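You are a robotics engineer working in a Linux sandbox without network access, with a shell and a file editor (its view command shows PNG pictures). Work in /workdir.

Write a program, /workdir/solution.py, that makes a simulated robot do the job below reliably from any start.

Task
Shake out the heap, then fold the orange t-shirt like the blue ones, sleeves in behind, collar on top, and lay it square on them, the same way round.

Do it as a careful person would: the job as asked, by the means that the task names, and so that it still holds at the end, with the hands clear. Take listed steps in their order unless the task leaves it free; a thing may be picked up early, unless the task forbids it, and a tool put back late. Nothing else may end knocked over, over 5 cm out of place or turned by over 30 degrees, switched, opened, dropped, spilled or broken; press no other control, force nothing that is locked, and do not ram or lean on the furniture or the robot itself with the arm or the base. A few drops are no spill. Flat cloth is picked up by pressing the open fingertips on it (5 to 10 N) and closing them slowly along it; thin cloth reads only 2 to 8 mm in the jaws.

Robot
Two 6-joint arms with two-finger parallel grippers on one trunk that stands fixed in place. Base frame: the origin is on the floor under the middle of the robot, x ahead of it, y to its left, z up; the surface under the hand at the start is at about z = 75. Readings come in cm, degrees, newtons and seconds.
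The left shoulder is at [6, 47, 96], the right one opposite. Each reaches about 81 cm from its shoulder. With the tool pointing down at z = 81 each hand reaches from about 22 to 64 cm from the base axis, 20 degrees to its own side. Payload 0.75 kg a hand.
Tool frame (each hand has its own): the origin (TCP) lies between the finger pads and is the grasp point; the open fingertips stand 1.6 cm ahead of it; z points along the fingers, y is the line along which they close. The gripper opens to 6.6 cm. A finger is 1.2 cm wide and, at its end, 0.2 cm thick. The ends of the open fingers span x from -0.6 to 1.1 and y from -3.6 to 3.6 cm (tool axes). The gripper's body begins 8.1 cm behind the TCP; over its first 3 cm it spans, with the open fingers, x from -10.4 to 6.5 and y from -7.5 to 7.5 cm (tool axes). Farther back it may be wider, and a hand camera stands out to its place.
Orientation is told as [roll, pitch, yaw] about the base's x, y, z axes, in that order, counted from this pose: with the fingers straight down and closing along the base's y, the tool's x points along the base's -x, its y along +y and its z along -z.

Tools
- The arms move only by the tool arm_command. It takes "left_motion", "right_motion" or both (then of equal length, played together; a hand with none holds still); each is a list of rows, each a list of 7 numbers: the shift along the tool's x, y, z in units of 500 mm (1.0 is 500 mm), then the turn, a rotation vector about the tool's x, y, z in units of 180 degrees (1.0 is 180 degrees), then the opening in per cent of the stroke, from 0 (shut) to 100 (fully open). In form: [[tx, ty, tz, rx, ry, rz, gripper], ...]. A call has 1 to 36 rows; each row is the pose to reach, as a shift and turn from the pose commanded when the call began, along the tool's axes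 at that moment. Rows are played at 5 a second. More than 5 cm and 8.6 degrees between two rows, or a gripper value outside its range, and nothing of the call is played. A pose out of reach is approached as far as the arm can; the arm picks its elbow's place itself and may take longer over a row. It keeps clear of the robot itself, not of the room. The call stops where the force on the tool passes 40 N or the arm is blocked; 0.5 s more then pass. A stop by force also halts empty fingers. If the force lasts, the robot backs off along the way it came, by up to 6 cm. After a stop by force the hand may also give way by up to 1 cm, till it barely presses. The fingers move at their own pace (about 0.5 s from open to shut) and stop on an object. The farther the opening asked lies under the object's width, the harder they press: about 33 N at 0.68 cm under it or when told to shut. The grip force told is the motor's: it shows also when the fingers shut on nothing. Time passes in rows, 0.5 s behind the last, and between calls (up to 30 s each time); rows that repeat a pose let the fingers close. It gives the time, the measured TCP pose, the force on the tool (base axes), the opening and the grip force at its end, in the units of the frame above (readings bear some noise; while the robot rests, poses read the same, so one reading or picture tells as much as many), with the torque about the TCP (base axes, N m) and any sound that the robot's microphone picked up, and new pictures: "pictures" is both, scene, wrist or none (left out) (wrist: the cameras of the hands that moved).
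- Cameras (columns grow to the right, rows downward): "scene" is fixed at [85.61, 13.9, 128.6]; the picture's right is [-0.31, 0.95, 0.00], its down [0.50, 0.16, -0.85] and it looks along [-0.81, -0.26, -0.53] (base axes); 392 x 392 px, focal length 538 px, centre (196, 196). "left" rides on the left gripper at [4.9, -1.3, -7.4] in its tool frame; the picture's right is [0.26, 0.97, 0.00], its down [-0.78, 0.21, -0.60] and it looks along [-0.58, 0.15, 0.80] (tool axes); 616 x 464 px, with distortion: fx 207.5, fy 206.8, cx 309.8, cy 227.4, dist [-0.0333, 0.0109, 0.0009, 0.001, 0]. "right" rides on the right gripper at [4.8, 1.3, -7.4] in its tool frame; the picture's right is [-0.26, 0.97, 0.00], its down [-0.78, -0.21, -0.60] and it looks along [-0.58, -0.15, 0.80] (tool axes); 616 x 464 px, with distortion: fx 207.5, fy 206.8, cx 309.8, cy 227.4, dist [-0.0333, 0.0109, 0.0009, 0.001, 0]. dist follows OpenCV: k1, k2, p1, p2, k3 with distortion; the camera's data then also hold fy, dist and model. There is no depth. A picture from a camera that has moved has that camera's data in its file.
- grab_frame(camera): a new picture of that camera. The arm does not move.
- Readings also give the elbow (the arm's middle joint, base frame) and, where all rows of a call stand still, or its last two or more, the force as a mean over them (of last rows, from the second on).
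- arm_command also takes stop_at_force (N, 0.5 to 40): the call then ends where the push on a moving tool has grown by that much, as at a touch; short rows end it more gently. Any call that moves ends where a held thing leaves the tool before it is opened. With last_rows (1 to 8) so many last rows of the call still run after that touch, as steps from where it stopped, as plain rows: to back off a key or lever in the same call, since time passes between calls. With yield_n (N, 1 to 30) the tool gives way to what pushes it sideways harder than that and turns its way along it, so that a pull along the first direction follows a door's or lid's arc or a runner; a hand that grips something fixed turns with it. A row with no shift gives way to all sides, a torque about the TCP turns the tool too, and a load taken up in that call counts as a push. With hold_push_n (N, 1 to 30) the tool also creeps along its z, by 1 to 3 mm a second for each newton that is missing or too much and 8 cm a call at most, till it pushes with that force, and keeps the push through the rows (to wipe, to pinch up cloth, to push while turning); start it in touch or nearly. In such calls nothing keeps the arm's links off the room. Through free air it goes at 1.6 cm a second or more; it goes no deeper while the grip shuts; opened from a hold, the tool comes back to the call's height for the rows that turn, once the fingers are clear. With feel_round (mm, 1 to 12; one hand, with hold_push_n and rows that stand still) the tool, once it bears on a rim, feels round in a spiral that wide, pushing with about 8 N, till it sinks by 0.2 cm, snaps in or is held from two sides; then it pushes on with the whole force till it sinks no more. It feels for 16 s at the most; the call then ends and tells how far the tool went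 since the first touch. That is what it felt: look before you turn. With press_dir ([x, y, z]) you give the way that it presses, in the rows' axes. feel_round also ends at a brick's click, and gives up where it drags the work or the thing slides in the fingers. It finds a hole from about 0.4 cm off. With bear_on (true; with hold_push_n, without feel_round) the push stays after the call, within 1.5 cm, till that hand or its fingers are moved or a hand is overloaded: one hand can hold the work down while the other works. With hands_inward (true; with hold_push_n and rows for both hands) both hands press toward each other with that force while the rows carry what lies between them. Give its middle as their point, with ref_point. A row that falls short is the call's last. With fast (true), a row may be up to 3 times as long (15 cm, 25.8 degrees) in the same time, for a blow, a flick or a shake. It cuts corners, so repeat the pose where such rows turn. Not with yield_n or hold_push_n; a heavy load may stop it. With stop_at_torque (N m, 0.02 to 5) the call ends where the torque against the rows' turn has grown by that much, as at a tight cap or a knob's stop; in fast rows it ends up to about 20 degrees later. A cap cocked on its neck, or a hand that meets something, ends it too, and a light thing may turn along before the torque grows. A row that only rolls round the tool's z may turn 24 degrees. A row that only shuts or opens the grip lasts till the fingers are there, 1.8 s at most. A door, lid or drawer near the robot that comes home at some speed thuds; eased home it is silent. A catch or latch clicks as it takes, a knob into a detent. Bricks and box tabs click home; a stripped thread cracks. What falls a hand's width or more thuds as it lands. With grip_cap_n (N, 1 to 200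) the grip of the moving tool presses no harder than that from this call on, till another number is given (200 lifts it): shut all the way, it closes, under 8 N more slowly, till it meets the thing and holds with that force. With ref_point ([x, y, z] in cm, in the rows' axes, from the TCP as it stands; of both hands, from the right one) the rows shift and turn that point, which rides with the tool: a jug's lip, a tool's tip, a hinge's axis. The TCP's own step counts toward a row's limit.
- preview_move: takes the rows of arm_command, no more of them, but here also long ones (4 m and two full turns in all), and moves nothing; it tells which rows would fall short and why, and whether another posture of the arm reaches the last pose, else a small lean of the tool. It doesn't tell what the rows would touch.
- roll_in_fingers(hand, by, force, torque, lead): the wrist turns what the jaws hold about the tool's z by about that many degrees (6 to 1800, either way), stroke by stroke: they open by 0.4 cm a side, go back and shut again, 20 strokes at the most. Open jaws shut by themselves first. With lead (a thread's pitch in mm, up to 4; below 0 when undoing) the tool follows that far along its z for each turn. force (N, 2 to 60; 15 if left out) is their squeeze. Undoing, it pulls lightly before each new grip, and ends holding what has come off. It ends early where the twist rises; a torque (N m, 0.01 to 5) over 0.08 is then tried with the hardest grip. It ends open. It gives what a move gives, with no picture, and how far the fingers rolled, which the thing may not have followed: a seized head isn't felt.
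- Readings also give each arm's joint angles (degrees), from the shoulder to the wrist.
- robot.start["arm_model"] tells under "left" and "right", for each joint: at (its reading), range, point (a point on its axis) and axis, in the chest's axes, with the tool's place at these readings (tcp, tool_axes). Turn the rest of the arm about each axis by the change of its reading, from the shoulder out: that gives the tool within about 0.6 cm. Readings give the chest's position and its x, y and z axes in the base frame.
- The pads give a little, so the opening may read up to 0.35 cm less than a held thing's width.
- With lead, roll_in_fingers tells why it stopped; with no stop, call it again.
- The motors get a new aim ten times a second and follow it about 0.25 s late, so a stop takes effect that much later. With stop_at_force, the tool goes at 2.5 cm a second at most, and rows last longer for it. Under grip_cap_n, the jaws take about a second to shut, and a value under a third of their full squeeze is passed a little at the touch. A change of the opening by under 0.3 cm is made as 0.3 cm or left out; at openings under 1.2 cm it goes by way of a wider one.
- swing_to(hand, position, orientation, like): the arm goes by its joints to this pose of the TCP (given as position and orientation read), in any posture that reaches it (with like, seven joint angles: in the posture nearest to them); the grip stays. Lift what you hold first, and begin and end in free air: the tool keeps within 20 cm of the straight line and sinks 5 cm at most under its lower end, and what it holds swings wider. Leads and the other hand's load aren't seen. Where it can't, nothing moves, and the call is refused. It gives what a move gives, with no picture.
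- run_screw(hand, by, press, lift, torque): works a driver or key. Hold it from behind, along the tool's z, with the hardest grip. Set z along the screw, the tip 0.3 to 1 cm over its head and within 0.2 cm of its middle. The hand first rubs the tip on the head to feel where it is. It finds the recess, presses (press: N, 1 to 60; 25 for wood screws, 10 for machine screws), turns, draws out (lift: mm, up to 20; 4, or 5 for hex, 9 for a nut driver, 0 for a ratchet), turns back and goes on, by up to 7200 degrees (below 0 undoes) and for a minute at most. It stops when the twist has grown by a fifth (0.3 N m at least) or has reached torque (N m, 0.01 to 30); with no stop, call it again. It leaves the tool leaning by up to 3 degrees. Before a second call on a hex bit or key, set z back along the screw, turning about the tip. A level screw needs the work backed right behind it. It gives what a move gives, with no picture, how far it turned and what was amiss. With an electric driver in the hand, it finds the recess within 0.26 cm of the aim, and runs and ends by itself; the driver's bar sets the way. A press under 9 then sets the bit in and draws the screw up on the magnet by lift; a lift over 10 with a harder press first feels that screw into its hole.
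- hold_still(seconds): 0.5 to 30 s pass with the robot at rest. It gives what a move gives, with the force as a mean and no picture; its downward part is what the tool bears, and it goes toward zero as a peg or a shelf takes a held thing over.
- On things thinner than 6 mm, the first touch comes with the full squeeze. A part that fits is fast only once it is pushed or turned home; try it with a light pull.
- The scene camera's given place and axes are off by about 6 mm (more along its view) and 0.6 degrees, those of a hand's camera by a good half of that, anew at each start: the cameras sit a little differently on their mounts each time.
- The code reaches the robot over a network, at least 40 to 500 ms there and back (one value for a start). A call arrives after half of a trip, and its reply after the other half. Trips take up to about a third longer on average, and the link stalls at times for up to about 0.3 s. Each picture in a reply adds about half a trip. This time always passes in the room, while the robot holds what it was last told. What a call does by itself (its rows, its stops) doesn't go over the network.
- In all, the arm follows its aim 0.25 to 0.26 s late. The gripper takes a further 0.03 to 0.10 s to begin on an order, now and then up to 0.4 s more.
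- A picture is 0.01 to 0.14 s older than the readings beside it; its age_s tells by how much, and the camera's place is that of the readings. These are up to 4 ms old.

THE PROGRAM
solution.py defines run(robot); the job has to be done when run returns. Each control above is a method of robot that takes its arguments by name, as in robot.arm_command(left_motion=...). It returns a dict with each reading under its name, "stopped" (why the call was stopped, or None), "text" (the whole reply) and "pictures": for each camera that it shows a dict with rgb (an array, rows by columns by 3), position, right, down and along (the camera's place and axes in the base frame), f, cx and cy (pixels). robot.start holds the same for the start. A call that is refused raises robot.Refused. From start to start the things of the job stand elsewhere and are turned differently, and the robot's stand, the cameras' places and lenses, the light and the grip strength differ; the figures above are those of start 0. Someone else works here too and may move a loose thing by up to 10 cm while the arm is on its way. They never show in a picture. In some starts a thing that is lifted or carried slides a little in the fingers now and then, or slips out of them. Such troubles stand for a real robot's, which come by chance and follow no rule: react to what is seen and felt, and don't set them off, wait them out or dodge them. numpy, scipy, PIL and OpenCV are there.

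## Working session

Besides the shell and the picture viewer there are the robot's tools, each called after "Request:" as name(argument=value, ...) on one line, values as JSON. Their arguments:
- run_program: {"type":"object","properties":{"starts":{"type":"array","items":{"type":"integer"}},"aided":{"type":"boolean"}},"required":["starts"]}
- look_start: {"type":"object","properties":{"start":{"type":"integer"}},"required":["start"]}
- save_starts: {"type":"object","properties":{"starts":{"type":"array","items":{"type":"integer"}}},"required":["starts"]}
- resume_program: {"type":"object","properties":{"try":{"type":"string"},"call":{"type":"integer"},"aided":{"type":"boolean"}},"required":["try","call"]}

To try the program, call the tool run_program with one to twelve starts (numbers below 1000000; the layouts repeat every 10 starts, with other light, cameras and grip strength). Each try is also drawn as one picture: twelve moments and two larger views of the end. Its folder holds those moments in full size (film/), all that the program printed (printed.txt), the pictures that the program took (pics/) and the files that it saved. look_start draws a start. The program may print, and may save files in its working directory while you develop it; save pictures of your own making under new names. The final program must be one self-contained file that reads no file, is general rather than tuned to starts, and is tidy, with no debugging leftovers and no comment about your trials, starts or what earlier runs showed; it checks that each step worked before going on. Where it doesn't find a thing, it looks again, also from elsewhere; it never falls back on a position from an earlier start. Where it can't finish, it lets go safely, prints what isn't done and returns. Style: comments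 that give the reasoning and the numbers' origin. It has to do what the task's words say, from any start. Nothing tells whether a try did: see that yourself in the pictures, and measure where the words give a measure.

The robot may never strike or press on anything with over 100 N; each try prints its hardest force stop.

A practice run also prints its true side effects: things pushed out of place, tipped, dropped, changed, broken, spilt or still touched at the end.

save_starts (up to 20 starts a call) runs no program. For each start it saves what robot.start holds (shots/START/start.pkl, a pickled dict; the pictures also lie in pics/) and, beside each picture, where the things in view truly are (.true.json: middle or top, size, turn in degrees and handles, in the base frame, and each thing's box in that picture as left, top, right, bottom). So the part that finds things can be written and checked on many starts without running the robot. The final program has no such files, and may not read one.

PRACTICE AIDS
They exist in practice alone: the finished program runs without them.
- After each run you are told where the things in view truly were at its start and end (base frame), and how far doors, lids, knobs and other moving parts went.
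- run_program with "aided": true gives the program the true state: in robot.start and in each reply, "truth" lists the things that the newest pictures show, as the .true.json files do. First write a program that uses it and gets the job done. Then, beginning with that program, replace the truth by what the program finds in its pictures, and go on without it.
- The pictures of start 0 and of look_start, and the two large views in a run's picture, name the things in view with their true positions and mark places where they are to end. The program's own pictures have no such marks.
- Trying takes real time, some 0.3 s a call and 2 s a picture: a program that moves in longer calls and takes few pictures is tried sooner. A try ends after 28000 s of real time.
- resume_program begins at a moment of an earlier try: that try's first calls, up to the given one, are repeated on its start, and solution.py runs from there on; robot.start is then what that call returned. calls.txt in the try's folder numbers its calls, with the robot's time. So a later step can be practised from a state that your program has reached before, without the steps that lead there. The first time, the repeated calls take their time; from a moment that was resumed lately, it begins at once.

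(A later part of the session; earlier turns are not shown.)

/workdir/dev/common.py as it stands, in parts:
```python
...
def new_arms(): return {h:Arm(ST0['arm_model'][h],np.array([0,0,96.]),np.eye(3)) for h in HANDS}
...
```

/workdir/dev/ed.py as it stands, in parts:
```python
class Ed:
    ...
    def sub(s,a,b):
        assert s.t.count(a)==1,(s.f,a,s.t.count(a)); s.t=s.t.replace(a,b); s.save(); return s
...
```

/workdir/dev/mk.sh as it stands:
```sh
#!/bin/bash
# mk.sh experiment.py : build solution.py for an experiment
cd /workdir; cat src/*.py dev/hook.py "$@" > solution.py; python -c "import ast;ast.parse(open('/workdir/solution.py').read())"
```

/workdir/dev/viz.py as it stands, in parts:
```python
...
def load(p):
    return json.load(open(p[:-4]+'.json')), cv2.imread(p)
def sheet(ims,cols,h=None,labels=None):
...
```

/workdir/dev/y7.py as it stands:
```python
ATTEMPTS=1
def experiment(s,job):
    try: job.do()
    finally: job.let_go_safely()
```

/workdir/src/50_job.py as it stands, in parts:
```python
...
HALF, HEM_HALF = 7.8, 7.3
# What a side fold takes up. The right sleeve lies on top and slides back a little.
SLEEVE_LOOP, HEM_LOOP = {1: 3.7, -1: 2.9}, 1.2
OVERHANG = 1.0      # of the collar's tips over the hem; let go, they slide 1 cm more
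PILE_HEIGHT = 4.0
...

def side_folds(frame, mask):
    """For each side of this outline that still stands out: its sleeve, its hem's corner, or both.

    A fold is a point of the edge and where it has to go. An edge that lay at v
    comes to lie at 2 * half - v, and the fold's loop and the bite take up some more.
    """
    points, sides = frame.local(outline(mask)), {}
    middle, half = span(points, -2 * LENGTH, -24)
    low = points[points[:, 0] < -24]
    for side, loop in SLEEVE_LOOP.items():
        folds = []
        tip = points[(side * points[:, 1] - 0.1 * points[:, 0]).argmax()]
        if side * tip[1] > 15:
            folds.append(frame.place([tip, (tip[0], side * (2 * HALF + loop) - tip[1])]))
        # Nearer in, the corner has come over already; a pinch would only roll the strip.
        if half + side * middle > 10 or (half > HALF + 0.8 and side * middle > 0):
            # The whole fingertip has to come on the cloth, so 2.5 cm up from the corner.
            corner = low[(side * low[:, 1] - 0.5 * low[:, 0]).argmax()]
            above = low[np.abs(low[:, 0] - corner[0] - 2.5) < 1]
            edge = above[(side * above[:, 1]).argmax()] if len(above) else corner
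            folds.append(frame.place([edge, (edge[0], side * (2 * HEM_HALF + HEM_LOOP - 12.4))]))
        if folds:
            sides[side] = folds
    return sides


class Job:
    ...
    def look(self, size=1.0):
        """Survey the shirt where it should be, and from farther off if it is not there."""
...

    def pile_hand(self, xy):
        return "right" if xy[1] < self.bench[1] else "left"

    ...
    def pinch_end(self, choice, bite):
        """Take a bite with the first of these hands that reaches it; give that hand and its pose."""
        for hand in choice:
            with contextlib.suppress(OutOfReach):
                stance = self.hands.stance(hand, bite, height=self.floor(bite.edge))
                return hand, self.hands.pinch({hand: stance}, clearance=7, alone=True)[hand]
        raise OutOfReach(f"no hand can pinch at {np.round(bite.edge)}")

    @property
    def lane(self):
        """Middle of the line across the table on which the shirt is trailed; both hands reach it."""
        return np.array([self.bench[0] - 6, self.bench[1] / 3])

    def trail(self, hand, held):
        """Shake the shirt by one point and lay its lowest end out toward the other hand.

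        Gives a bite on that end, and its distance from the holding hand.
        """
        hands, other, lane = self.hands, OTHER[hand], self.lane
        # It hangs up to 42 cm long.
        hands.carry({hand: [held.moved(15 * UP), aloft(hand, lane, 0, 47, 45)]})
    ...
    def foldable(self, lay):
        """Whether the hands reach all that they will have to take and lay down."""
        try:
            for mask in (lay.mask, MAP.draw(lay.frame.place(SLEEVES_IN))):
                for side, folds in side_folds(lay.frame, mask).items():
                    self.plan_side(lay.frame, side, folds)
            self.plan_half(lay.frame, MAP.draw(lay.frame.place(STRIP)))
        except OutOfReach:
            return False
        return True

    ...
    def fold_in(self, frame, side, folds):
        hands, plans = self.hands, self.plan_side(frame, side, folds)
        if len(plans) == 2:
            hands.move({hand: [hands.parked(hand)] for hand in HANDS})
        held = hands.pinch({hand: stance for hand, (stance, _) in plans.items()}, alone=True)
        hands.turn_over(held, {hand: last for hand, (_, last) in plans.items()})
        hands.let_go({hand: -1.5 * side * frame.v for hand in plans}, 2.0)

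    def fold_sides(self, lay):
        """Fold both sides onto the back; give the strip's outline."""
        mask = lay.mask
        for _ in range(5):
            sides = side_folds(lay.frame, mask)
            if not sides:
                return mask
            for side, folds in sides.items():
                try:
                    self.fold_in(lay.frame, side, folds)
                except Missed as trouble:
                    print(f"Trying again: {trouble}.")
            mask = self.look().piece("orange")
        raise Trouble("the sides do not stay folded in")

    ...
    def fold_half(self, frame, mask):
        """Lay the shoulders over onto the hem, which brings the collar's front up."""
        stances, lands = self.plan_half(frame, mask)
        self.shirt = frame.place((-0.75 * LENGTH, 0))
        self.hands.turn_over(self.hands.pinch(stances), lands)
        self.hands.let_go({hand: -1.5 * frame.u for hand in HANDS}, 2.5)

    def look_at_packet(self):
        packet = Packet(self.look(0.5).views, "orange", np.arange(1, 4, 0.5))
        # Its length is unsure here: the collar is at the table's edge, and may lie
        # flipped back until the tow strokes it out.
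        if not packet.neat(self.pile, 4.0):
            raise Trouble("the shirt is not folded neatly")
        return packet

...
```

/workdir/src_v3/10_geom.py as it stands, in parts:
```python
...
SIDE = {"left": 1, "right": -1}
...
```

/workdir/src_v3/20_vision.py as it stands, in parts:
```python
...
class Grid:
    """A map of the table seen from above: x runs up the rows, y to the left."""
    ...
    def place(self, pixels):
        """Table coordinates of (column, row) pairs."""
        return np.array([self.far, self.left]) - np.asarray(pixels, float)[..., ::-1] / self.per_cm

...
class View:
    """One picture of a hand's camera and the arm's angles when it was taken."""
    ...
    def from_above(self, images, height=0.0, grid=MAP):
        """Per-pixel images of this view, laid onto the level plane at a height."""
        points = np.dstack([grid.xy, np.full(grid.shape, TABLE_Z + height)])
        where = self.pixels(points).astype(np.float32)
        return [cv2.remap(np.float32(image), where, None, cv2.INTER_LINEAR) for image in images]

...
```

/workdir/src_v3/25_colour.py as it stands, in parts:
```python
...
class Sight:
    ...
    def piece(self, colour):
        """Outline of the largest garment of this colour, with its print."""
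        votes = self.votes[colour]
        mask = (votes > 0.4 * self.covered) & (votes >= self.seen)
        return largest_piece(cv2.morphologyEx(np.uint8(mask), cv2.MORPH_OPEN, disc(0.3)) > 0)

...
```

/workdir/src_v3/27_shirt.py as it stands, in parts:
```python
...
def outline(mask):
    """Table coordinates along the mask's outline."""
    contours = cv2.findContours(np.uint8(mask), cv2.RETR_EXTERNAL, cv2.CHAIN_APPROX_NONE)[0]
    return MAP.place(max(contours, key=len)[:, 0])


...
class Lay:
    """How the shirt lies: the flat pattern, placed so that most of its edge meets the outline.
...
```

Request:
resume_program(try="041_start50", call=82, aided=true)

```text
start 50: the program ran to its end; ended at 196 s after 40 calls; force stops 0; side effects: none; picture: runs/044_start50/film.png
truly, at the start (base frame, cm): orange t-shirt middle [41.2, -8.8, 77.1], its own corners (two of the hem, then the upper outer ends) [[38.5, -18.5, 75.2], [42.6, -15.2, 77.1], [52.8, -12.7, 75.3], [34.2, -1.7, 75.1]], the middle of its top edge [50.3, -8.3, 75.8], 27% lying open; folded blue t-shirt middle [42.1, -44.4, 78.0], turned -102.0 degrees; folded blue t-shirt middle [41.6, -46.0, 76.0], turned -105.0 degrees; test button middle [65.0, 12.0, 77.0], slid to -0.0 (shut 0.0, open 0.3); screwdriver middle [59.2, 26.3, 75.8], turned -70.0 degrees; battery tester middle [69.0, 12.0, 76.5], turned -90.0 degrees
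truly, at the end (base frame, cm): orange t-shirt middle [40.9, -1.2, 75.6], its own corners (two of the hem, then the upper outer ends) [[24.1, -1.5, 76.4], [26.1, 0.0, 76.9], [47.3, -2.8, 76.4], [45.9, -17.8, 75.7]], the middle of its top edge [56.9, 0.4, 75.2], 65% lying open; folded blue t-shirt middle [42.1, -44.4, 78.0], turned -102.0 degrees; folded blue t-shirt middle [41.6, -46.0, 76.0], turned -105.0 degrees; test button middle [65.0, 12.0, 77.0], slid to -0.0 (shut 0.0, open 0.3); battery tester middle [69.0, 12.0, 76.5], turned -90.0 degrees; screwdriver middle [59.2, 26.3, 75.8], turned -70.0 degrees
truly, parts that move: test button slides from 0 (shut) to 3 (open) mm: -0 at the start, -0 to -0 on the way, -0 at the end; charger switch slides from 0 (shut) to 14 (open) mm: 0 at the start, 0 to 0 on the way, 0 at the end; green box lid turns from 0 (shut) to 115 (open) degrees: -0 at the start, -0 to -0 on the way, -0 at the end
FAILED Missed('a pinch caught no cloth')
real 126 s, robot 196 s, 40 calls, 7 pictures
```

```bash
cd /workdir; for r in 043 044; do grep -v "^#.* > \|pinched" runs/${r}*/log.txt | cut -c1-200; done; python dev/dbg.py 043,044 "[e for e in D if 'im' in e or 'marks' in e][1:]" 4 8 "(19,19)"
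```

```text
#88 t144 lay at [59.2 -0. ] angle -0 score 113 overlap 0.96 worst 0.9 up 0 sh 1 hem 1 open 0.97
#89 t147 pinch left [49.6 18.9 75. ] yaw 180 lean 10
#89 t147 pinch right [29.  11.9 75. ] yaw 15 lean 25
#95 t160 let go | l tip [49.6 -0.1 78.1] F [-7.9  8.8  1.4] w 0.26 | r tip [28.7  3.7 77.3] F [ 3.1  7.8 -3.1] w 0.28
#98 t167 pinch right [ 49.4 -18.9  75. ] yaw 180 lean 10
#98 t167 pinch left [ 28.8 -11.8  75. ] yaw -30 lean 15
#104 t181 let go | r tip [50.2  1.2 78.2] F [-3.7 -3.9  1.7] w 0.26 | l tip [28.5 -3.2 77.4] F [ 2.4 -8.  -3.2] w 0.28
#112 t193 profile 7.0/-7.8 6.9/-7.7 6.7/-7.3 6.5/-6.9 6.0/-6.8 5.4/-6.6 5.1/-6.9 u -36.4..-1.2
#112 t193 pinch left [55.6  5.5 75. ] yaw -90 lean 30
#112 t193 pinch right [54.8 -6.1 75. ] yaw 90 lean 30
#118 t206 let go | l tip [25.7  5.4 79.3] F [0.2 0.2 2.3] w 0.40 | r tip [26.2 -5.9 79.5] F [0.3 1.  3.6] w 0.20
#126 t215 packet orange [30.3 -0.7] angle -175 size [17.  14.5] top 3.0 star [-3.5 -0.1] fill 0.94
#88 t144 lay at [59.2 -0. ] angle -1 score 113 overlap 0.96 worst 0.9 up 0 sh 1 hem 1 open 0.97
#88 t144 pinch left [28.6 11.9 75. ] yaw -1 lean 0
#94 t155 let go | l tip [28.8  3.3 78.1] F [-2.   6.2  1.8] w 0.28
#97 t158 pinch left [49.6 18.9 75. ] yaw -1 lean 0
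#103 t169 let go | l tip [49.8 -0.8 78.9] F [-3.4  3.4  1.2] w 0.16
#106 t172 pinch right [ 28.2 -11.7  75. ] yaw -1 lean 0
#112 t182 let go | r tip [28.4 -2.9 78. ] F [-2.1 -6.6  0.9] w 0.18
#115 t186 pinch right [ 49.2 -18.9  75. ] yaw -1 lean 0
#120 t194 let go | r tip [ 48.3 -17.7  75.8] F [-0.8 -1.2 -2.1] w 0.00
#122 t196 TROUBLE in pinch a pinch caught no cloth
#122 t196 FAILED a pinch caught no cloth
#122 t196 PRINT FAILED Missed('a pinch caught no cloth')
5
```

View /workdir/pics/a.png

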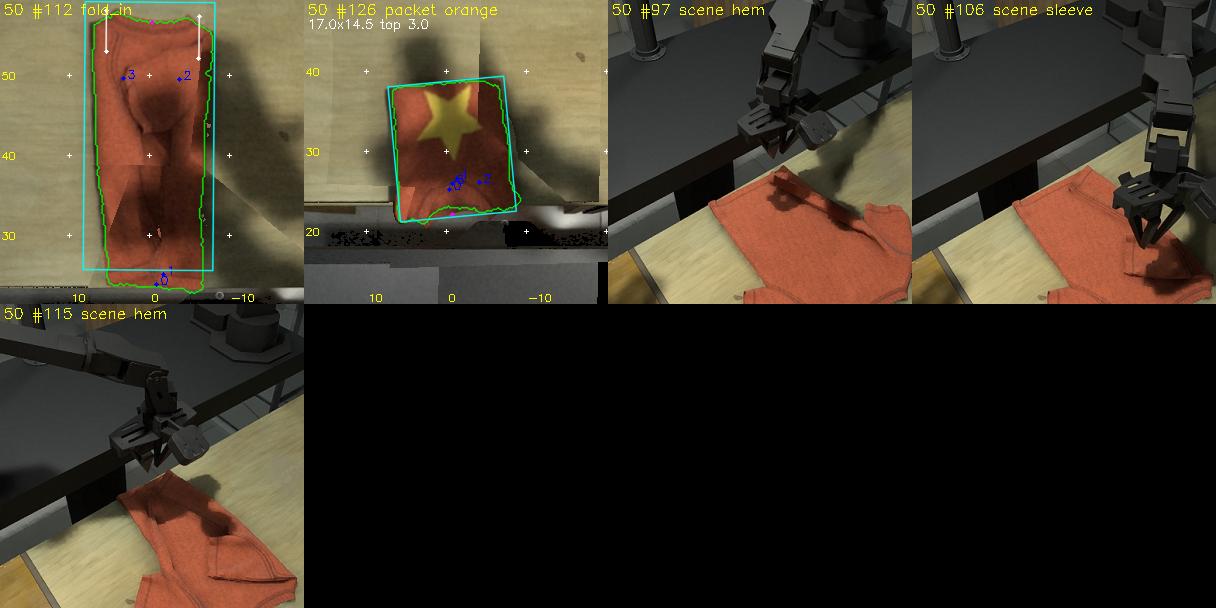

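```bash
cd /workdir; cat > dev/z3.py <<'EOF'
RESUME=('041_start50',82)
HEM_LOOP=2.2; AHEAD=2.0
def experiment(s,job):
    job.shirt=job.bench
    lay=Lay(job.look())
    for side,(sleeve,hem) in side_folds(lay.frame,lay.mask).items():
        hem[1]+=AHEAD*lay.frame.u; job.fold_in(lay.frame,side,[hem])
    lay=Lay(job.look())
    for side,(sleeve,*hem) in side_folds(lay.frame,lay.mask).items():
        job.fold_in(lay.frame,side,[sleeve])
    mask=job.look().piece('orange')
    job.fold_half(lay.frame,mask); job.look_at_packet()
EOF
dev/mk.sh dev/carry.py dev/z3.py
```

```text
(no output)
```

Request:
resume_program(try="041_start50", call=82, aided=true)

```text
start 50: the program ran to its end; ended at 234 s after 64 calls; force stops 0; side effects: none; picture: runs/045_start50/film.png
truly, at the start (base frame, cm): orange t-shirt middle [41.2, -8.8, 77.1], its own corners (two of the hem, then the upper outer ends) [[38.5, -18.5, 75.2], [42.6, -15.2, 77.1], [52.8, -12.7, 75.3], [34.2, -1.7, 75.1]], the middle of its top edge [50.3, -8.3, 75.8], 27% lying open; folded blue t-shirt middle [42.1, -44.4, 78.0], turned -102.0 degrees; folded blue t-shirt middle [41.6, -46.0, 76.0], turned -105.0 degrees; test button middle [65.0, 12.0, 77.0], slid to -0.0 (shut 0.0, open 0.3); screwdriver middle [59.2, 26.3, 75.8], turned -70.0 degrees; battery tester middle [69.0, 12.0, 76.5], turned -90.0 degrees
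truly, at the end (base frame, cm): orange t-shirt middle [30.6, 0.1, 76.5], its own corners (two of the hem, then the upper outer ends) [[30.0, 0.5, 76.4], [31.1, -0.8, 75.8], [27.6, -2.2, 77.4], [29.3, -5.5, 76.2]], the middle of its top edge [21.8, -1.2, 73.8], 28% lying open
truly, parts that move: test button slides from 0 (shut) to 3 (open) mm: -0 at the start, -0 to -0 on the way, -0 at the end; green box lid turns from 0 (shut) to 115 (open) degrees: -0 at the start, -0 to -0 on the way, -0 at the end
real 424 s, robot 233 s, 64 calls, 16 pictures
```

```bash
cd /workdir; for r in 045; do grep -v "^#.* > \|pinched" runs/${r}*/log.txt | cut -c1-200; done; python dev/dbg.py 045 "[e for e in D if 'im' in e or 'marks' in e]" 4 8 "(20,22)"
```

```text
#88 t144 lay at [59.2 -0. ] angle -1 score 113 overlap 0.96 worst 0.9 up 0 sh 1 hem 1 open 0.97
#88 t144 pinch left [29.8 11.9 75. ] yaw -1 lean 0
#94 t155 let go | l tip [31.9  4.3 78. ] F [-3.1  6.1  1.1] w 0.28
#96 t158 pinch right [ 26.8 -11.5  75. ] yaw -1 lean 0
#102 t168 let go | r tip [29.1 -3.9 77.8] F [-3.  -6.4  0.3] w 0.24
#110 t177 lay at [58.1  0.2] angle -1 score 72 overlap 0.81 worst 8.1 up 0 sh 1 hem 0 open 0.82
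#110 t177 pinch left [47.6 18.9 75. ] yaw -1 lean 0
#116 t190 let go | l tip [48.2  0.3 78.6] F [-3.4  4.1  1.5] w 0.32
#118 t192 pinch right [ 47.8 -19.1  75. ] yaw -1 lean 0
#124 t204 let go | r tip [48.4  2.1 78.7] F [-1.1 -1.8  2.7] w 0.28
#132 t212 profile 7.2/-8.0 7.7/-7.7 7.7/-7.1 7.6/-7.6 7.2/-7.6 5.6/-6.7 3.9/-5.7 u -33.7..0.1
#132 t212 pinch left [55.4  6.4 75. ] yaw -91 lean 30
#132 t212 pinch right [55.2 -5.9 75. ] yaw 89 lean 30
#138 t224 let go | l tip [27.7  6.1 79.2] F [ 0.5 -1.   1.4] w 0.48 | r tip [27.9 -5.9 79.1] F [1.6 1.3 2.5] w 0.32
#146 t233 packet orange [30.2  0.2] angle -174 size [17.4 15.4] top 3.0 star [-3.1  0.9] fill 0.92
4
```

View /workdir/pics/a.png

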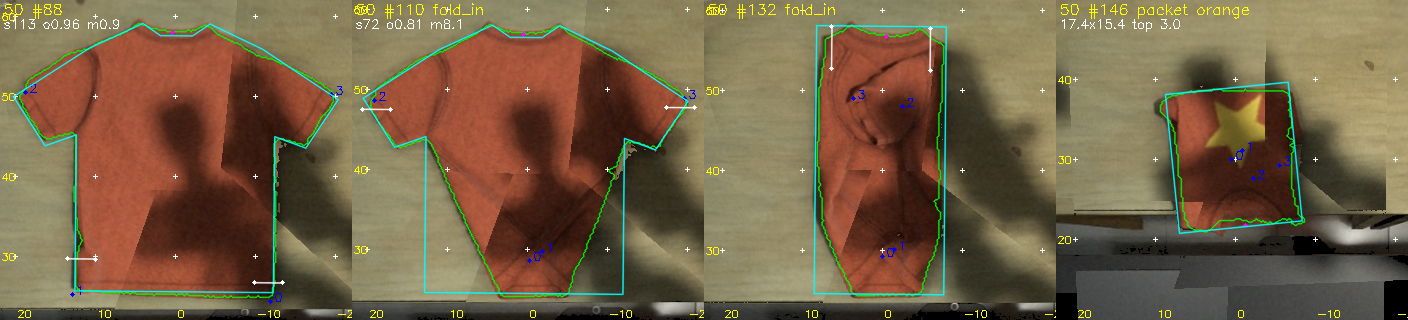

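```bash
cd /workdir; cat > dev/endv.py <<'EOF'
# endv.py runprefix[,..] : the last three pile pictures of each run, cropped round the shirt -> pics/a.png
exec(open('/workdir/dev/common.py').read())
ims=[];lab=[]; which=eval(sys.argv[2]) if len(sys.argv)>2 else [0,1,2]; cols=int(sys.argv[3]) if len(sys.argv)>3 else 6; size=int(sys.argv[4]) if len(sys.argv)>4 else 260
for pre in sys.argv[1].split(','):
  for d in sorted(glob.glob('/workdir/runs/%s*'%pre),key=lambda d:(d.split('_start')[0],int(d.split('start')[-1]))):
    D=pickle.load(open(d+'/dbg.pkl','rb')); log=pickle.load(open(d+'/log.pkl','rb')); arms=new_arms()
    for h,e in pickle.load(open(d+'/cal.pkl','rb')).items(): arms[h].errors=e
    E=[e for e in D if e['tag']=='packet orange' and e['height']>4]
    if not E: continue
    e=E[-1]; c=np.mean(e['marks'][0]['poly'],0)
    for k in which:
        l=log[e['views'][k]]; pic=dict(l['pic']); pic['rgb']=cv2.imdecode(pic['rgb'],1); a=arms[l['cam']]
        v=View(pic,a,np.radians(l['read'][l['cam']+'_joint angles'])[a.joints])
        g=Grid((c[0]-12,c[0]+12),(c[1]-12,c[1]+12),size/24); o=v.from_above([v.rgb],6.0,g)[0]
        o=np.uint8(255*(np.clip(o,0,255)/255)**0.7)[...,::-1].copy(); ims.append(o); lab.append(d.split('start')[-1])
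cv2.imwrite('/workdir/pics/a.png',sheet(ims,cols,labels=lab)); print(len(ims))
EOF
python dev/endv.py 041_start53,041_start57,041_start52,041_start51 "[0,1,2]" 6 250
```

```text
12
```

View /workdir/pics/a.png

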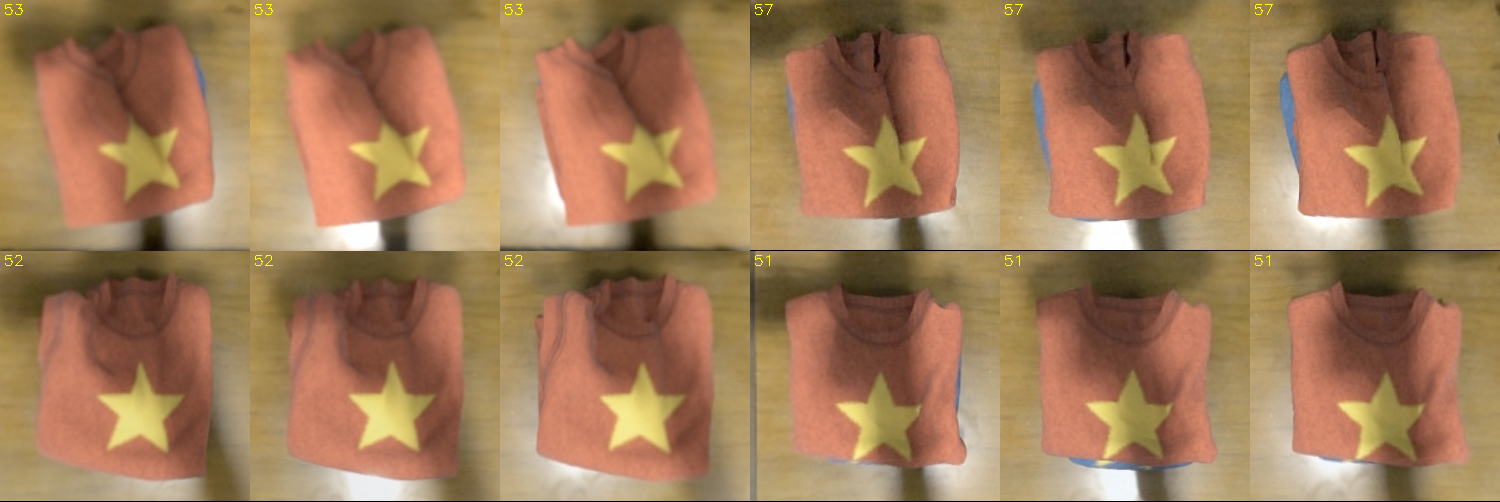

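```bash
cd /workdir; python dev/endv.py 036,040,041 "[2]" 8 190
```

```text
23
```

View /workdir/pics/a.png

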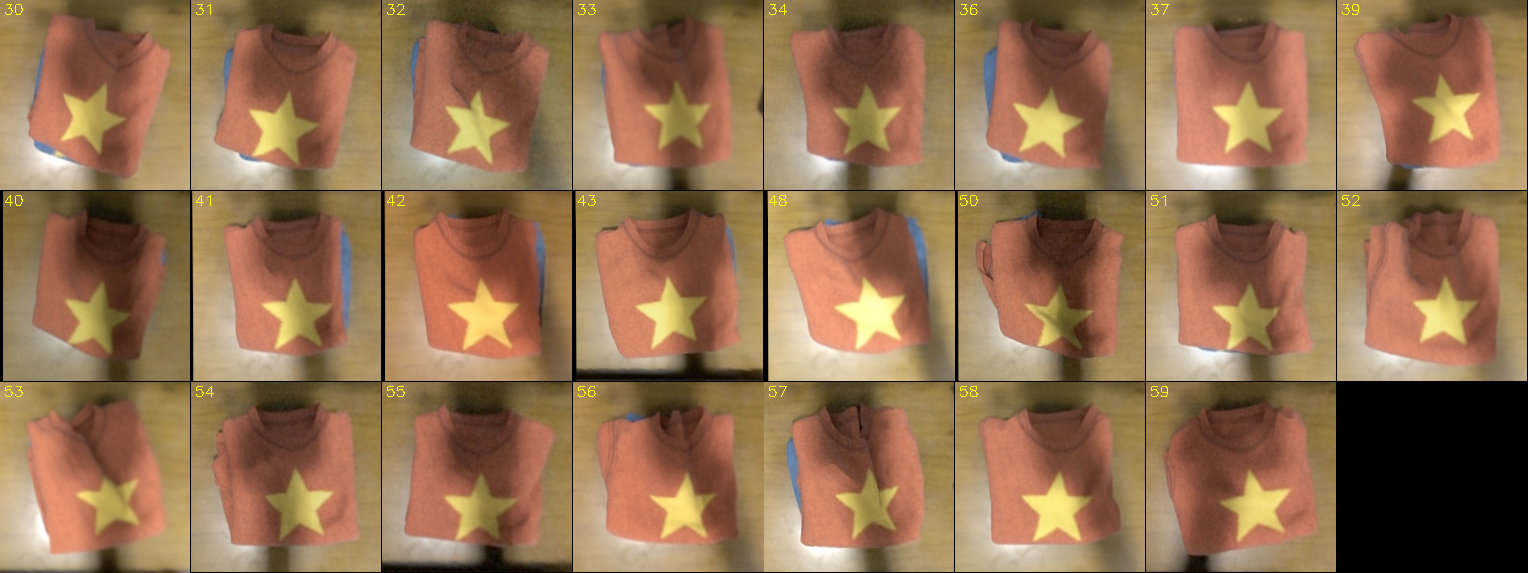

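```bash
cd /workdir; python - <<'EOF'
exec(open('/workdir/dev/ed.py').read())
e=Ed('src/50_job.py')
e.sub("""# What a side fold takes up. The right sleeve lies on top and slides back a little.
SLEEVE_LOOP, HEM_LOOP = {1: 3.7, -1: 2.9}, 1.2
""","""# What a side fold takes up. The second sleeve lies on top and slides back a little.
SLEEVE_LOOPS, HEM_LOOP = (3.7, 3.2), 2.2
""")
e.sub("def side_folds(frame, mask):","def side_folds(frame, mask, first):")
e.sub("for side, loop in SLEEVE_LOOP.items():","for side, loop in zip((first, -first), SLEEVE_LOOPS):")
e.sub("""            folds.append(frame.place([edge, (edge[0], side * (2 * HEM_HALF + HEM_LOOP - 12.4))]))""",
"""            # Lifted there, the side draws the shirt toward its hem, unless the hand gives 1 cm.
            folds.append(frame.place([edge, (edge[0] + 1, side * (2 * HEM_HALF + HEM_LOOP - 12.4))]))""")
e.sub("side_folds(lay.frame, mask).items():","side_folds(lay.frame, mask, self.pile_side).items():")
e.sub("sides = side_folds(lay.frame, mask)\n","sides = side_folds(lay.frame, mask, self.pile_side)\n")
e.sub('''        """Fold both sides onto the back; give the strip's outline."""''','''        """Fold both sides onto the back; give the strip's outline.

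        The side toward the pile will hang free in the tow, so it goes first and
        the other sleeve pins it.
        """''')
e.sub('''    def pile_hand(self, xy):''','''    @property
    def pile_side(self):
        return SIDE[self.pile_hand(self.pile.frame.origin)]

    def pile_hand(self, xy):''')
EOF
dev/mk.sh dev/carry.py dev/y7.py; ONLY=sides timeout 550 python dev/t16.py "[0,3,9]" "[(0,0,0)]" v 2>&1 | tail
```

```text
0 [42.5  0. ] (0, 0, 0) P r180/5 l-30/15 | L r179/17 z2 l-30/15 z2 | P l-180/10 r15/25 | L l-178/19 z2 r15/25 z2
3 [38.5 -4. ] (0, 0, 0) P r-0/0 | L r-0/1 z2 | P l-180/10 r-30/5 | L l-178/20 z2 r-30/5 z2
9 [ 37. -11.] (0, 0, 0) P r-0/0 | L r-0/0 z2 | P l-180/10 r-180/15 | L l-177/33 z2 r180/15 z2
```

Request:
run_program(starts=[60,61,62,63,64,65,66,67,68,69], aided=true)

```text
start 60: the program ran to its end; ended at 303 s after 143 calls; force stops 0; side effects: none; picture: runs/046_start60/film.png
truly, at the start (base frame, cm): orange t-shirt middle [41.2, -8.8, 77.1], its own corners (two of the hem, then the upper outer ends) [[38.5, -18.5, 75.2], [42.6, -15.2, 77.1], [52.8, -12.7, 75.3], [34.2, -1.7, 75.1]], the middle of its top edge [50.3, -8.3, 75.8], 27% lying open; folded blue t-shirt middle [42.1, -44.4, 78.0], turned -102.0 degrees; test button middle [65.0, 12.0, 77.0], slid to -0.0 (shut 0.0, open 0.3); screwdriver middle [59.2, 26.3, 75.8], turned -70.0 degrees; folded blue t-shirt middle [41.6, -46.0, 76.0], turned -105.0 degrees; battery tester middle [69.0, 12.0, 76.5], turned -90.0 degrees
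truly, at the end (base frame, cm): orange t-shirt middle [42.4, -44.9, 80.6], its own corners (two of the hem, then the upper outer ends) [[46.5, -46.2, 79.7], [46.2, -47.7, 79.8], [46.1, -47.9, 80.2], [45.3, -48.7, 81.0]], the middle of its top edge [51.0, -46.8, 78.7], 28% lying open; folded blue t-shirt middle [42.1, -44.4, 78.0], turned -102.0 degrees; artificial plant middle [63.3, -61.6, 78.1], turned -129.0 degrees; plush flower middle [64.2, -74.9, 76.8]; screwdriver middle [59.2, 26.3, 75.8], turned -70.0 degrees
truly, parts that move: test button slides from 0 (shut) to 3 (open) mm: -0 at the start, -0 to -0 on the way, -0 at the end; charger switch slides from 0 (shut) to 14 (open) mm: 0 at the start, 0 to 0 on the way, 0 at the end; tester spring slides from 0 (shut) to 3 (open) mm: -0 at the start, -0 to -0 on the way, -0 at the end; green box lid turns from 0 (shut) to 115 (open) degrees: -0 at the start, -0 to -0 on the way, -0 at the end
real 1733 s, robot 303 s, 143 calls, 43 pictures

start 61: the program ran to its end; ended at 298 s after 141 calls; force stops 0; side effects: none; picture: runs/046_start61/film.png
truly, at the start (base frame, cm): orange t-shirt middle [41.1, -3.7, 77.1], its own corners (two of the hem, then the upper outer ends) [[35.8, -12.2, 75.2], [40.7, -10.2, 77.1], [51.2, -10.7, 75.3], [36.5, 5.1, 75.1]], the middle of its top edge [50.1, -5.7, 75.8], 27% lying open; test button middle [65.0, 12.0, 77.0], slid to -0.0 (shut 0.0, open 0.3); screwdriver middle [59.2, 26.3, 75.8], turned -70.0 degrees; folded blue t-shirt middle [42.7, -41.8, 78.0], turned -88.0 degrees; battery tester middle [69.0, 12.0, 76.5], turned -90.0 degrees; folded blue t-shirt middle [42.5, -42.6, 76.0], turned -91.0 degrees
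truly, at the end (base frame, cm): orange t-shirt middle [43.5, -42.8, 80.5], its own corners (two of the hem, then the upper outer ends) [[48.9, -43.1, 80.5], [47.2, -44.3, 80.2], [45.9, -48.6, 79.6], [47.7, -39.6, 79.9]], the middle of its top edge [52.0, -44.4, 78.0], 29% lying open; folded blue t-shirt middle [42.7, -41.8, 78.0], turned -88.0 degrees; folded blue t-shirt middle [42.5, -42.6, 76.0], turned -91.0 degrees; screwdriver middle [59.2, 26.3, 75.8], turned -70.0 degrees
truly, parts that move: test button slides from 0 (shut) to 3 (open) mm: -0 at the start, -0 to -0 on the way, -0 at the end; charger switch slides from 0 (shut) to 14 (open) mm: 0 at the start, 0 to 0 on the way, 0 at the end; green box lid turns from 0 (shut) to 115 (open) degrees: -0 at the start, -0 to -0 on the way, -0 at the end
real 1710 s, robot 298 s, 141 calls, 43 pictures

start 62: the program ran to its end; ended at 256 s after 140 calls; force stops 0; side effects: none; picture: runs/046_start62/film.png
truly, at the start (base frame, cm): orange t-shirt middle [39.3, 1.2, 77.1], its own corners (two of the hem, then the upper outer ends) [[36.9, -8.6, 75.2], [40.9, -5.2, 77.1], [51.1, -2.3, 75.3], [32.1, 8.1, 75.1]], the middle of its top edge [48.4, 2.0, 75.8], 27% lying open; folded blue t-shirt middle [42.5, -31.9, 78.0], turned -89.0 degrees; folded blue t-shirt middle [42.2, -32.8, 76.0], turned -91.0 degrees; test button middle [65.0, 22.0, 77.0], slid to -0.0 (shut 0.0, open 0.3); screwdriver middle [59.2, 36.3, 75.8], turned -70.0 degrees
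truly, at the end (base frame, cm): orange t-shirt middle [41.8, -31.8, 80.4], its own corners (two of the hem, then the upper outer ends) [[48.8, -25.2, 79.8], [45.9, -32.0, 80.2], [46.5, -29.4, 79.6], [46.3, -33.5, 80.7]], the middle of its top edge [51.4, -32.1, 80.0], 29% lying open; folded blue t-shirt middle [42.2, -32.8, 76.0], turned -91.0 degrees
truly, parts that move: test button slides from 0 (shut) to 3 (open) mm: -0 at the start, -0 to -0 on the way, -0 at the end; tester spring slides from 0 (shut) to 3 (open) mm: -0 at the start, -0 to -0 on the way, -0 at the end; green box lid turns from 0 (shut) to 115 (open) degrees: -0 at the start, -0 to -0 on the way, -0 at the end
real 1489 s, robot 256 s, 140 calls, 43 pictures

start 63: the program ran to its end; ended at 172 s after 100 calls; force stops 0; side effects: none; picture: runs/046_start63/film.png
truly, at the start (base frame, cm): orange t-shirt middle [33.4, -1.8, 77.1], its own corners (two of the hem, then the upper outer ends) [[28.3, -10.4, 75.2], [33.1, -8.3, 77.1], [43.6, -8.6, 75.3], [28.6, 6.9, 75.1]], the middle of its top edge [42.4, -3.7, 75.8], 27% lying open; test button middle [55.0, 12.0, 77.0], slid to -0.0 (shut 0.0, open 0.3); screwdriver middle [49.2, 26.3, 75.8], turned -70.0 degrees; folded blue t-shirt middle [32.2, -45.6, 78.0], turned -82.0 degrees; battery tester middle [59.0, 12.0, 76.5], turned -90.0 degrees; folded blue t-shirt middle [32.2, -46.1, 76.0], turned -85.0 degrees
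truly, at the end (base frame, cm): orange t-shirt middle [39.6, -4.4, 75.8], its own corners (two of the hem, then the upper outer ends) [[24.6, -14.9, 75.3], [24.2, -2.6, 76.9], [47.8, -8.3, 77.3], [47.6, -0.4, 76.5]], the middle of its top edge [55.0, -3.7, 75.2], 51% lying open; test button middle [55.0, 12.0, 77.0], slid to -0.0 (shut 0.0, open 0.3); battery tester middle [59.0, 12.0, 76.5], turned -90.0 degrees; rechargeable battery middle [72.9, 13.4, 75.9], turned -84.0 degrees; green box lid middle [74.7, 13.0, 77.8], turned to -0.0 degrees (shut 0.0, open 115.0); rechargeable battery middle [75.0, 13.0, 75.9], turned -84.0 degrees; green box middle [75.0, 13.0, 76.1], turned -84.0 degrees; screwdriver middle [49.2, 26.3, 75.8], turned -70.0 degrees; rechargeable battery middle [77.1, 12.6, 75.9], turned -84.0 degrees; battery charger middle [68.0, 27.0, 76.9], turned -90.0 degrees; folded blue t-shirt middle [32.2, -45.6, 78.0], turned -82.0 degrees
truly, parts that move: test button slides from 0 (shut) to 3 (open) mm: -0 at the start, -0 to -0 on the way, -0 at the end; charger switch slides from 0 (shut) to 14 (open) mm: 0 at the start, 0 to 0 on the way, 0 at the end; green box lid turns from 0 (shut) to 115 (open) degrees: -0 at the start, -0 to -0 on the way, -0 at the end; tester needle turns from 0 (shut) to 85 (open) degrees: 0 at the start, 0 to 0 on the way, 0 at the end; tester spring slides from 0 (shut) to 3 (open) mm: -0 at the start, -0 to -0 on the way, -0 at the end
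FAILED Trouble('the left hand has not arrived')
real 1081 s, robot 172 s, 100 calls, 29 pictures

start 64: the program ran to its end; ended at 242 s after 140 calls; force stops 0; side effects: none; picture: runs/046_start64/film.png
truly, at the start (base frame, cm): orange t-shirt middle [37.1, -12.4, 77.1], its own corners (two of the hem, then the upper outer ends) [[28.7, -17.7, 75.2], [33.9, -18.1, 77.1], [43.2, -23.1, 75.3], [36.8, -2.4, 75.1]], the middle of its top edge [44.3, -18.1, 75.8], 27% lying open; folded blue t-shirt middle [37.6, -47.3, 78.0], turned -85.0 degrees; folded blue t-shirt middle [37.6, -48.0, 76.0], turned -88.0 degrees; test button middle [60.0, 7.0, 77.0], slid to -0.0 (shut 0.0, open 0.3); screwdriver middle [54.2, 21.3, 75.8], turned -70.0 degrees; battery tester middle [64.0, 7.0, 76.5], turned -90.0 degrees
truly, at the end (base frame, cm): orange t-shirt middle [36.2, -46.2, 80.1], its own corners (two of the hem, then the upper outer ends) [[42.2, -36.7, 77.5], [41.2, -48.2, 80.5], [41.8, -53.8, 79.5], [38.3, -45.9, 80.1]], the middle of its top edge [45.0, -42.8, 79.2], 32% lying open; folded blue t-shirt middle [37.6, -47.3, 78.0], turned -85.0 degrees; folded blue t-shirt middle [37.6, -48.0, 76.0], turned -88.0 degrees; screwdriver middle [54.2, 21.3, 75.8], turned -70.0 degrees
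truly, parts that move: test button slides from 0 (shut) to 3 (open) mm: -0 at the start, -0 to -0 on the way, -0 at the end; charger switch slides from 0 (shut) to 14 (open) mm: 0 at the start, 0 to 0 on the way, 0 at the end; green box lid turns from 0 (shut) to 115 (open) degrees: -0 at the start, -0 to -0 on the way, -0 at the end; tester spring slides from 0 (shut) to 3 (open) mm: -0 at the start, -0 to -0 on the way, -0 at the end; tester needle turns from 0 (shut) to 85 (open) degrees: 0 at the start, 0 to 0 on the way, 0 at the end; front charger spring slides from 0 (shut) to 3 (open) mm: -0 at the start, -0 to -0 on the way, -0 at the end; back charger spring slides from 0 (shut) to 3 (open) mm: -0 at the start, -0 to -0 on the way, -0 at the end
FAILED Trouble('the shirt does not lie square on the pile')
real 1337 s, robot 242 s, 140 calls, 43 pictures

start 65: the program ran to its end; ended at 214 s after 100 calls; force stops 0; side effects: none; picture: runs/046_start65/film.png
truly, at the start (base frame, cm): orange t-shirt middle [30.0, -9.9, 77.1], its own corners (two of the hem, then the upper outer ends) [[25.6, -18.9, 75.2], [30.3, -16.4, 77.1], [40.8, -15.8, 75.3], [24.5, -1.6, 75.1]], the middle of its top edge [39.1, -11.0, 75.8], 26% lying open; folded blue t-shirt middle [31.0, -44.5, 78.0], turned -94.0 degrees; test button middle [55.0, 12.0, 77.0], slid to -0.0 (shut 0.0, open 0.3); tester spring middle [57.6, 14.5, 77.5], slid to -0.0 (shut 0.0, open 0.3); screwdriver middle [49.2, 26.3, 75.8], turned -70.0 degrees; folded blue t-shirt middle [30.7, -45.8, 76.0], turned -97.0 degrees; battery tester middle [59.0, 12.0, 76.5], turned -90.0 degrees
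truly, at the end (base frame, cm): orange t-shirt middle [39.5, -3.9, 75.7], its own corners (two of the hem, then the upper outer ends) [[23.0, -16.3, 75.2], [23.9, -1.8, 76.5], [48.2, -2.7, 77.3], [46.7, -2.8, 75.7]], the middle of its top edge [54.9, -4.6, 75.2], 63% lying open; test button middle [55.0, 12.0, 77.0], slid to -0.0 (shut 0.0, open 0.3); battery tester middle [59.0, 12.0, 76.5], turned -90.0 degrees; screwdriver middle [49.2, 26.3, 75.8], turned -70.0 degrees; rechargeable battery middle [73.0, 13.4, 75.9], turned -84.0 degrees; green box lid middle [74.7, 13.0, 77.8], turned to -0.0 degrees (shut 0.0, open 115.0); rechargeable battery middle [75.0, 13.0, 75.9], turned -84.0 degrees; green box middle [75.0, 13.0, 76.1], turned -84.0 degrees; rechargeable battery middle [77.1, 12.6, 75.9], turned -84.0 degrees; battery charger middle [68.0, 27.0, 76.9], turned -90.0 degrees
truly, parts that move: test button slides from 0 (shut) to 3 (open) mm: -0 at the start, -0 to -0 on the way, -0 at the end; tester spring slides from 0 (shut) to 3 (open) mm: -0 at the start, -0 to -0 on the way, -0 at the end; green box lid turns from 0 (shut) to 115 (open) degrees: -0 at the start, -0 to -0 on the way, -0 at the end; charger switch slides from 0 (shut) to 14 (open) mm: 0 at the start, 0 to 0 on the way, 0 at the end
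FAILED Trouble('the left hand has not arrived')
real 1209 s, robot 214 s, 100 calls, 29 pictures

start 66: the program ran to its end; ended at 314 s after 158 calls; force stops 0; side effects: none; picture: runs/046_start66/film.png
truly, at the start (base frame, cm): orange t-shirt middle [47.7, 0.0, 77.1], its own corners (two of the hem, then the upper outer ends) [[38.9, -4.8, 75.2], [44.2, -5.5, 77.1], [53.1, -11.0, 75.3], [48.0, 10.0, 75.1]], the middle of its top edge [54.6, -6.1, 75.8], 27% lying open; folded blue t-shirt middle [41.9, -31.6, 78.0], turned -86.0 degrees; folded blue t-shirt middle [41.9, -32.4, 76.0], turned -89.0 degrees
truly, at the end (base frame, cm): orange t-shirt middle [41.3, -31.6, 80.6], its own corners (two of the hem, then the upper outer ends) [[46.5, -29.2, 80.0], [45.9, -33.2, 79.8], [44.3, -37.5, 80.3], [46.1, -32.2, 80.0]], the middle of its top edge [50.2, -30.1, 79.2], 28% lying open; folded blue t-shirt middle [41.9, -31.6, 78.0], turned -86.0 degrees
truly, parts that move: test button slides from 0 (shut) to 3 (open) mm: -0 at the start, -0 to -0 on the way, -0 at the end; tester spring slides from 0 (shut) to 3 (open) mm: -0 at the start, -0 to -0 on the way, -0 at the end; green box lid turns from 0 (shut) to 115 (open) degrees: -0 at the start, -0 to -0 on the way, -0 at the end
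real 1733 s, robot 313 s, 158 calls, 47 pictures

start 67: the program ran to its end; ended at 253 s after 136 calls; force stops 0; side effects: none; picture: runs/046_start67/film.png
truly, at the start (base frame, cm): orange t-shirt middle [36.0, -2.5, 77.1], its own corners (two of the hem, then the upper outer ends) [[29.5, -10.1, 75.2], [34.6, -8.8, 77.1], [44.9, -10.9, 75.3], [32.7, 6.9, 75.1]], the middle of its top edge [44.5, -5.8, 75.8], 26% lying open; folded blue t-shirt middle [37.8, -41.3, 78.0], turned -79.0 degrees; test button middle [55.0, 12.0, 77.0], slid to -0.0 (shut 0.0, open 0.3); folded blue t-shirt middle [37.8, -41.6, 76.0], turned -82.0 degrees; battery tester middle [59.0, 12.0, 76.5], turned -90.0 degrees; artificial plant middle [53.3, -61.6, 78.1], turned -129.0 degrees; rechargeable battery middle [73.0, 13.4, 75.9], turned -84.0 degrees
truly, at the end (base frame, cm): orange t-shirt middle [38.7, -3.5, 75.8], its own corners (two of the hem, then the upper outer ends) [[22.7, -5.9, 76.8], [23.0, -2.8, 76.5], [45.1, -2.2, 76.8], [45.1, -3.2, 75.9]], the middle of its top edge [54.2, -2.5, 75.2], 58% lying open; folded blue t-shirt middle [37.8, -41.3, 78.0], turned -79.0 degrees; test button middle [55.0, 12.0, 77.0], slid to -0.0 (shut 0.0, open 0.3); screwdriver middle [49.2, 26.3, 75.8], turned -70.0 degrees; folded blue t-shirt middle [37.8, -41.6, 76.0], turned -82.0 degrees; battery tester middle [59.0, 12.0, 76.5], turned -90.0 degrees
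truly, parts that move: test button slides from 0 (shut) to 3 (open) mm: -0 at the start, -0 to -0 on the way, -0 at the end; charger switch slides from 0 (shut) to 14 (open) mm: 0 at the start, 0 to 0 on the way, 0 at the end; green box lid turns from 0 (shut) to 115 (open) degrees: -0 at the start, -0 to -0 on the way, -0 at the end; tester needle turns from 0 (shut) to 85 (open) degrees: 0 at the start, 0 to 0 on the way, 0 at the end; tester spring slides from 0 (shut) to 3 (open) mm: -0 at the start, -0 to -0 on the way, -0 at the end
FAILED Trouble('the strip is not straight')
real 1366 s, robot 252 s, 136 calls, 41 pictures

start 68: the program ran to its end; ended at 304 s after 141 calls; force stops 0; side effects: none; picture: runs/046_start68/film.png
truly, at the start (base frame, cm): orange t-shirt middle [49.6, 5.9, 77.1], its own corners (two of the hem, then the upper outer ends) [[43.7, -2.2, 75.2], [48.7, -0.6, 77.1], [59.2, -1.8, 75.3], [45.6, 15.0, 75.1]], the middle of its top edge [58.4, 3.2, 75.8], 26% lying open; folded blue t-shirt middle [42.2, -33.2, 78.0], turned -83.0 degrees; test button middle [65.0, 22.0, 77.0], slid to -0.0 (shut 0.0, open 0.3); folded blue t-shirt middle [42.2, -33.7, 76.0], turned -86.0 degrees; screwdriver middle [59.2, 36.3, 75.8], turned -70.0 degrees; battery tester middle [69.0, 22.0, 76.5], turned -90.0 degrees
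truly, at the end (base frame, cm): orange t-shirt middle [41.3, -33.2, 80.4], its own corners (two of the hem, then the upper outer ends) [[45.9, -30.0, 80.0], [45.3, -35.5, 80.1], [45.5, -35.9, 80.3], [48.8, -31.7, 79.5]], the middle of its top edge [50.5, -32.5, 79.2], 31% lying open; folded blue t-shirt middle [42.2, -33.2, 78.0], turned -83.0 degrees; folded blue t-shirt middle [42.2, -33.7, 76.0], turned -86.0 degrees
truly, parts that move: test button slides from 0 (shut) to 3 (open) mm: -0 at the start, -0 to -0 on the way, -0 at the end; tester spring slides from 0 (shut) to 3 (open) mm: -0 at the start, -0 to -0 on the way, -0 at the end; green box lid turns from 0 (shut) to 115 (open) degrees: -0 at the start, -0 to -0 on the way, -0 at the end
real 1700 s, robot 303 s, 141 calls, 43 pictures

start 69: the program ran to its end; ended at 218 s after 132 calls; force stops 0; side effects: bear tee is still touched; picture: runs/046_start69/film.png
truly, at the start (base frame, cm): orange t-shirt middle [36.6, -18.4, 77.1], its own corners (two of the hem, then the upper outer ends) [[29.4, -25.4, 75.2], [34.6, -24.7, 77.1], [44.7, -27.7, 75.3], [34.2, -8.8, 75.1]], the middle of its top edge [44.7, -22.6, 75.8], 27% lying open; folded blue t-shirt middle [32.3, -52.3, 78.0], turned -81.0 degrees; folded blue t-shirt middle [32.3, -52.7, 76.0], turned -84.0 degrees; test button middle [55.0, 2.0, 77.0], slid to -0.0 (shut 0.0, open 0.3); screwdriver middle [49.2, 16.3, 75.8], turned -70.0 degrees; battery tester middle [59.0, 2.0, 76.5], turned -90.0 degrees
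truly, at the end (base frame, cm): orange t-shirt middle [27.3, -10.5, 76.4], its own corners (two of the hem, then the upper outer ends) [[22.3, -19.6, 76.0], [24.9, -8.0, 75.8], [22.4, -5.4, 75.5], [23.2, -8.9, 75.9]], the middle of its top edge [17.6, -10.8, 75.2], 34% lying open; test button middle [55.1, 2.0, 77.0], slid to -0.0 (shut 0.0, open 0.3); screwdriver middle [49.2, 16.3, 75.8], turned -70.0 degrees
truly, parts that move: test button slides from 0 (shut) to 3 (open) mm: -0 at the start, -0 to -0 on the way, -0 at the end; charger switch slides from 0 (shut) to 14 (open) mm: 0 at the start, 0 to 0 on the way, 0 at the end; front charger spring slides from 0 (shut) to 3 (open) mm: -0 at the start, -0 to -0 on the way, -0 at the end; green box lid turns from 0 (shut) to 115 (open) degrees: -0 at the start, -0 to -0 on the way, -0 at the end; tester needle turns from 0 (shut) to 85 (open) degrees: 0 at the start, 0 to 0 on the way, 0 at the end; tester spring slides from 0 (shut) to 3 (open) mm: -0 at the start, -0 to -0 on the way, -0 at the end
FAILED Trouble('the shirt is not folded neatly')
real 1336 s, robot 218 s, 132 calls, 41 pictures
```

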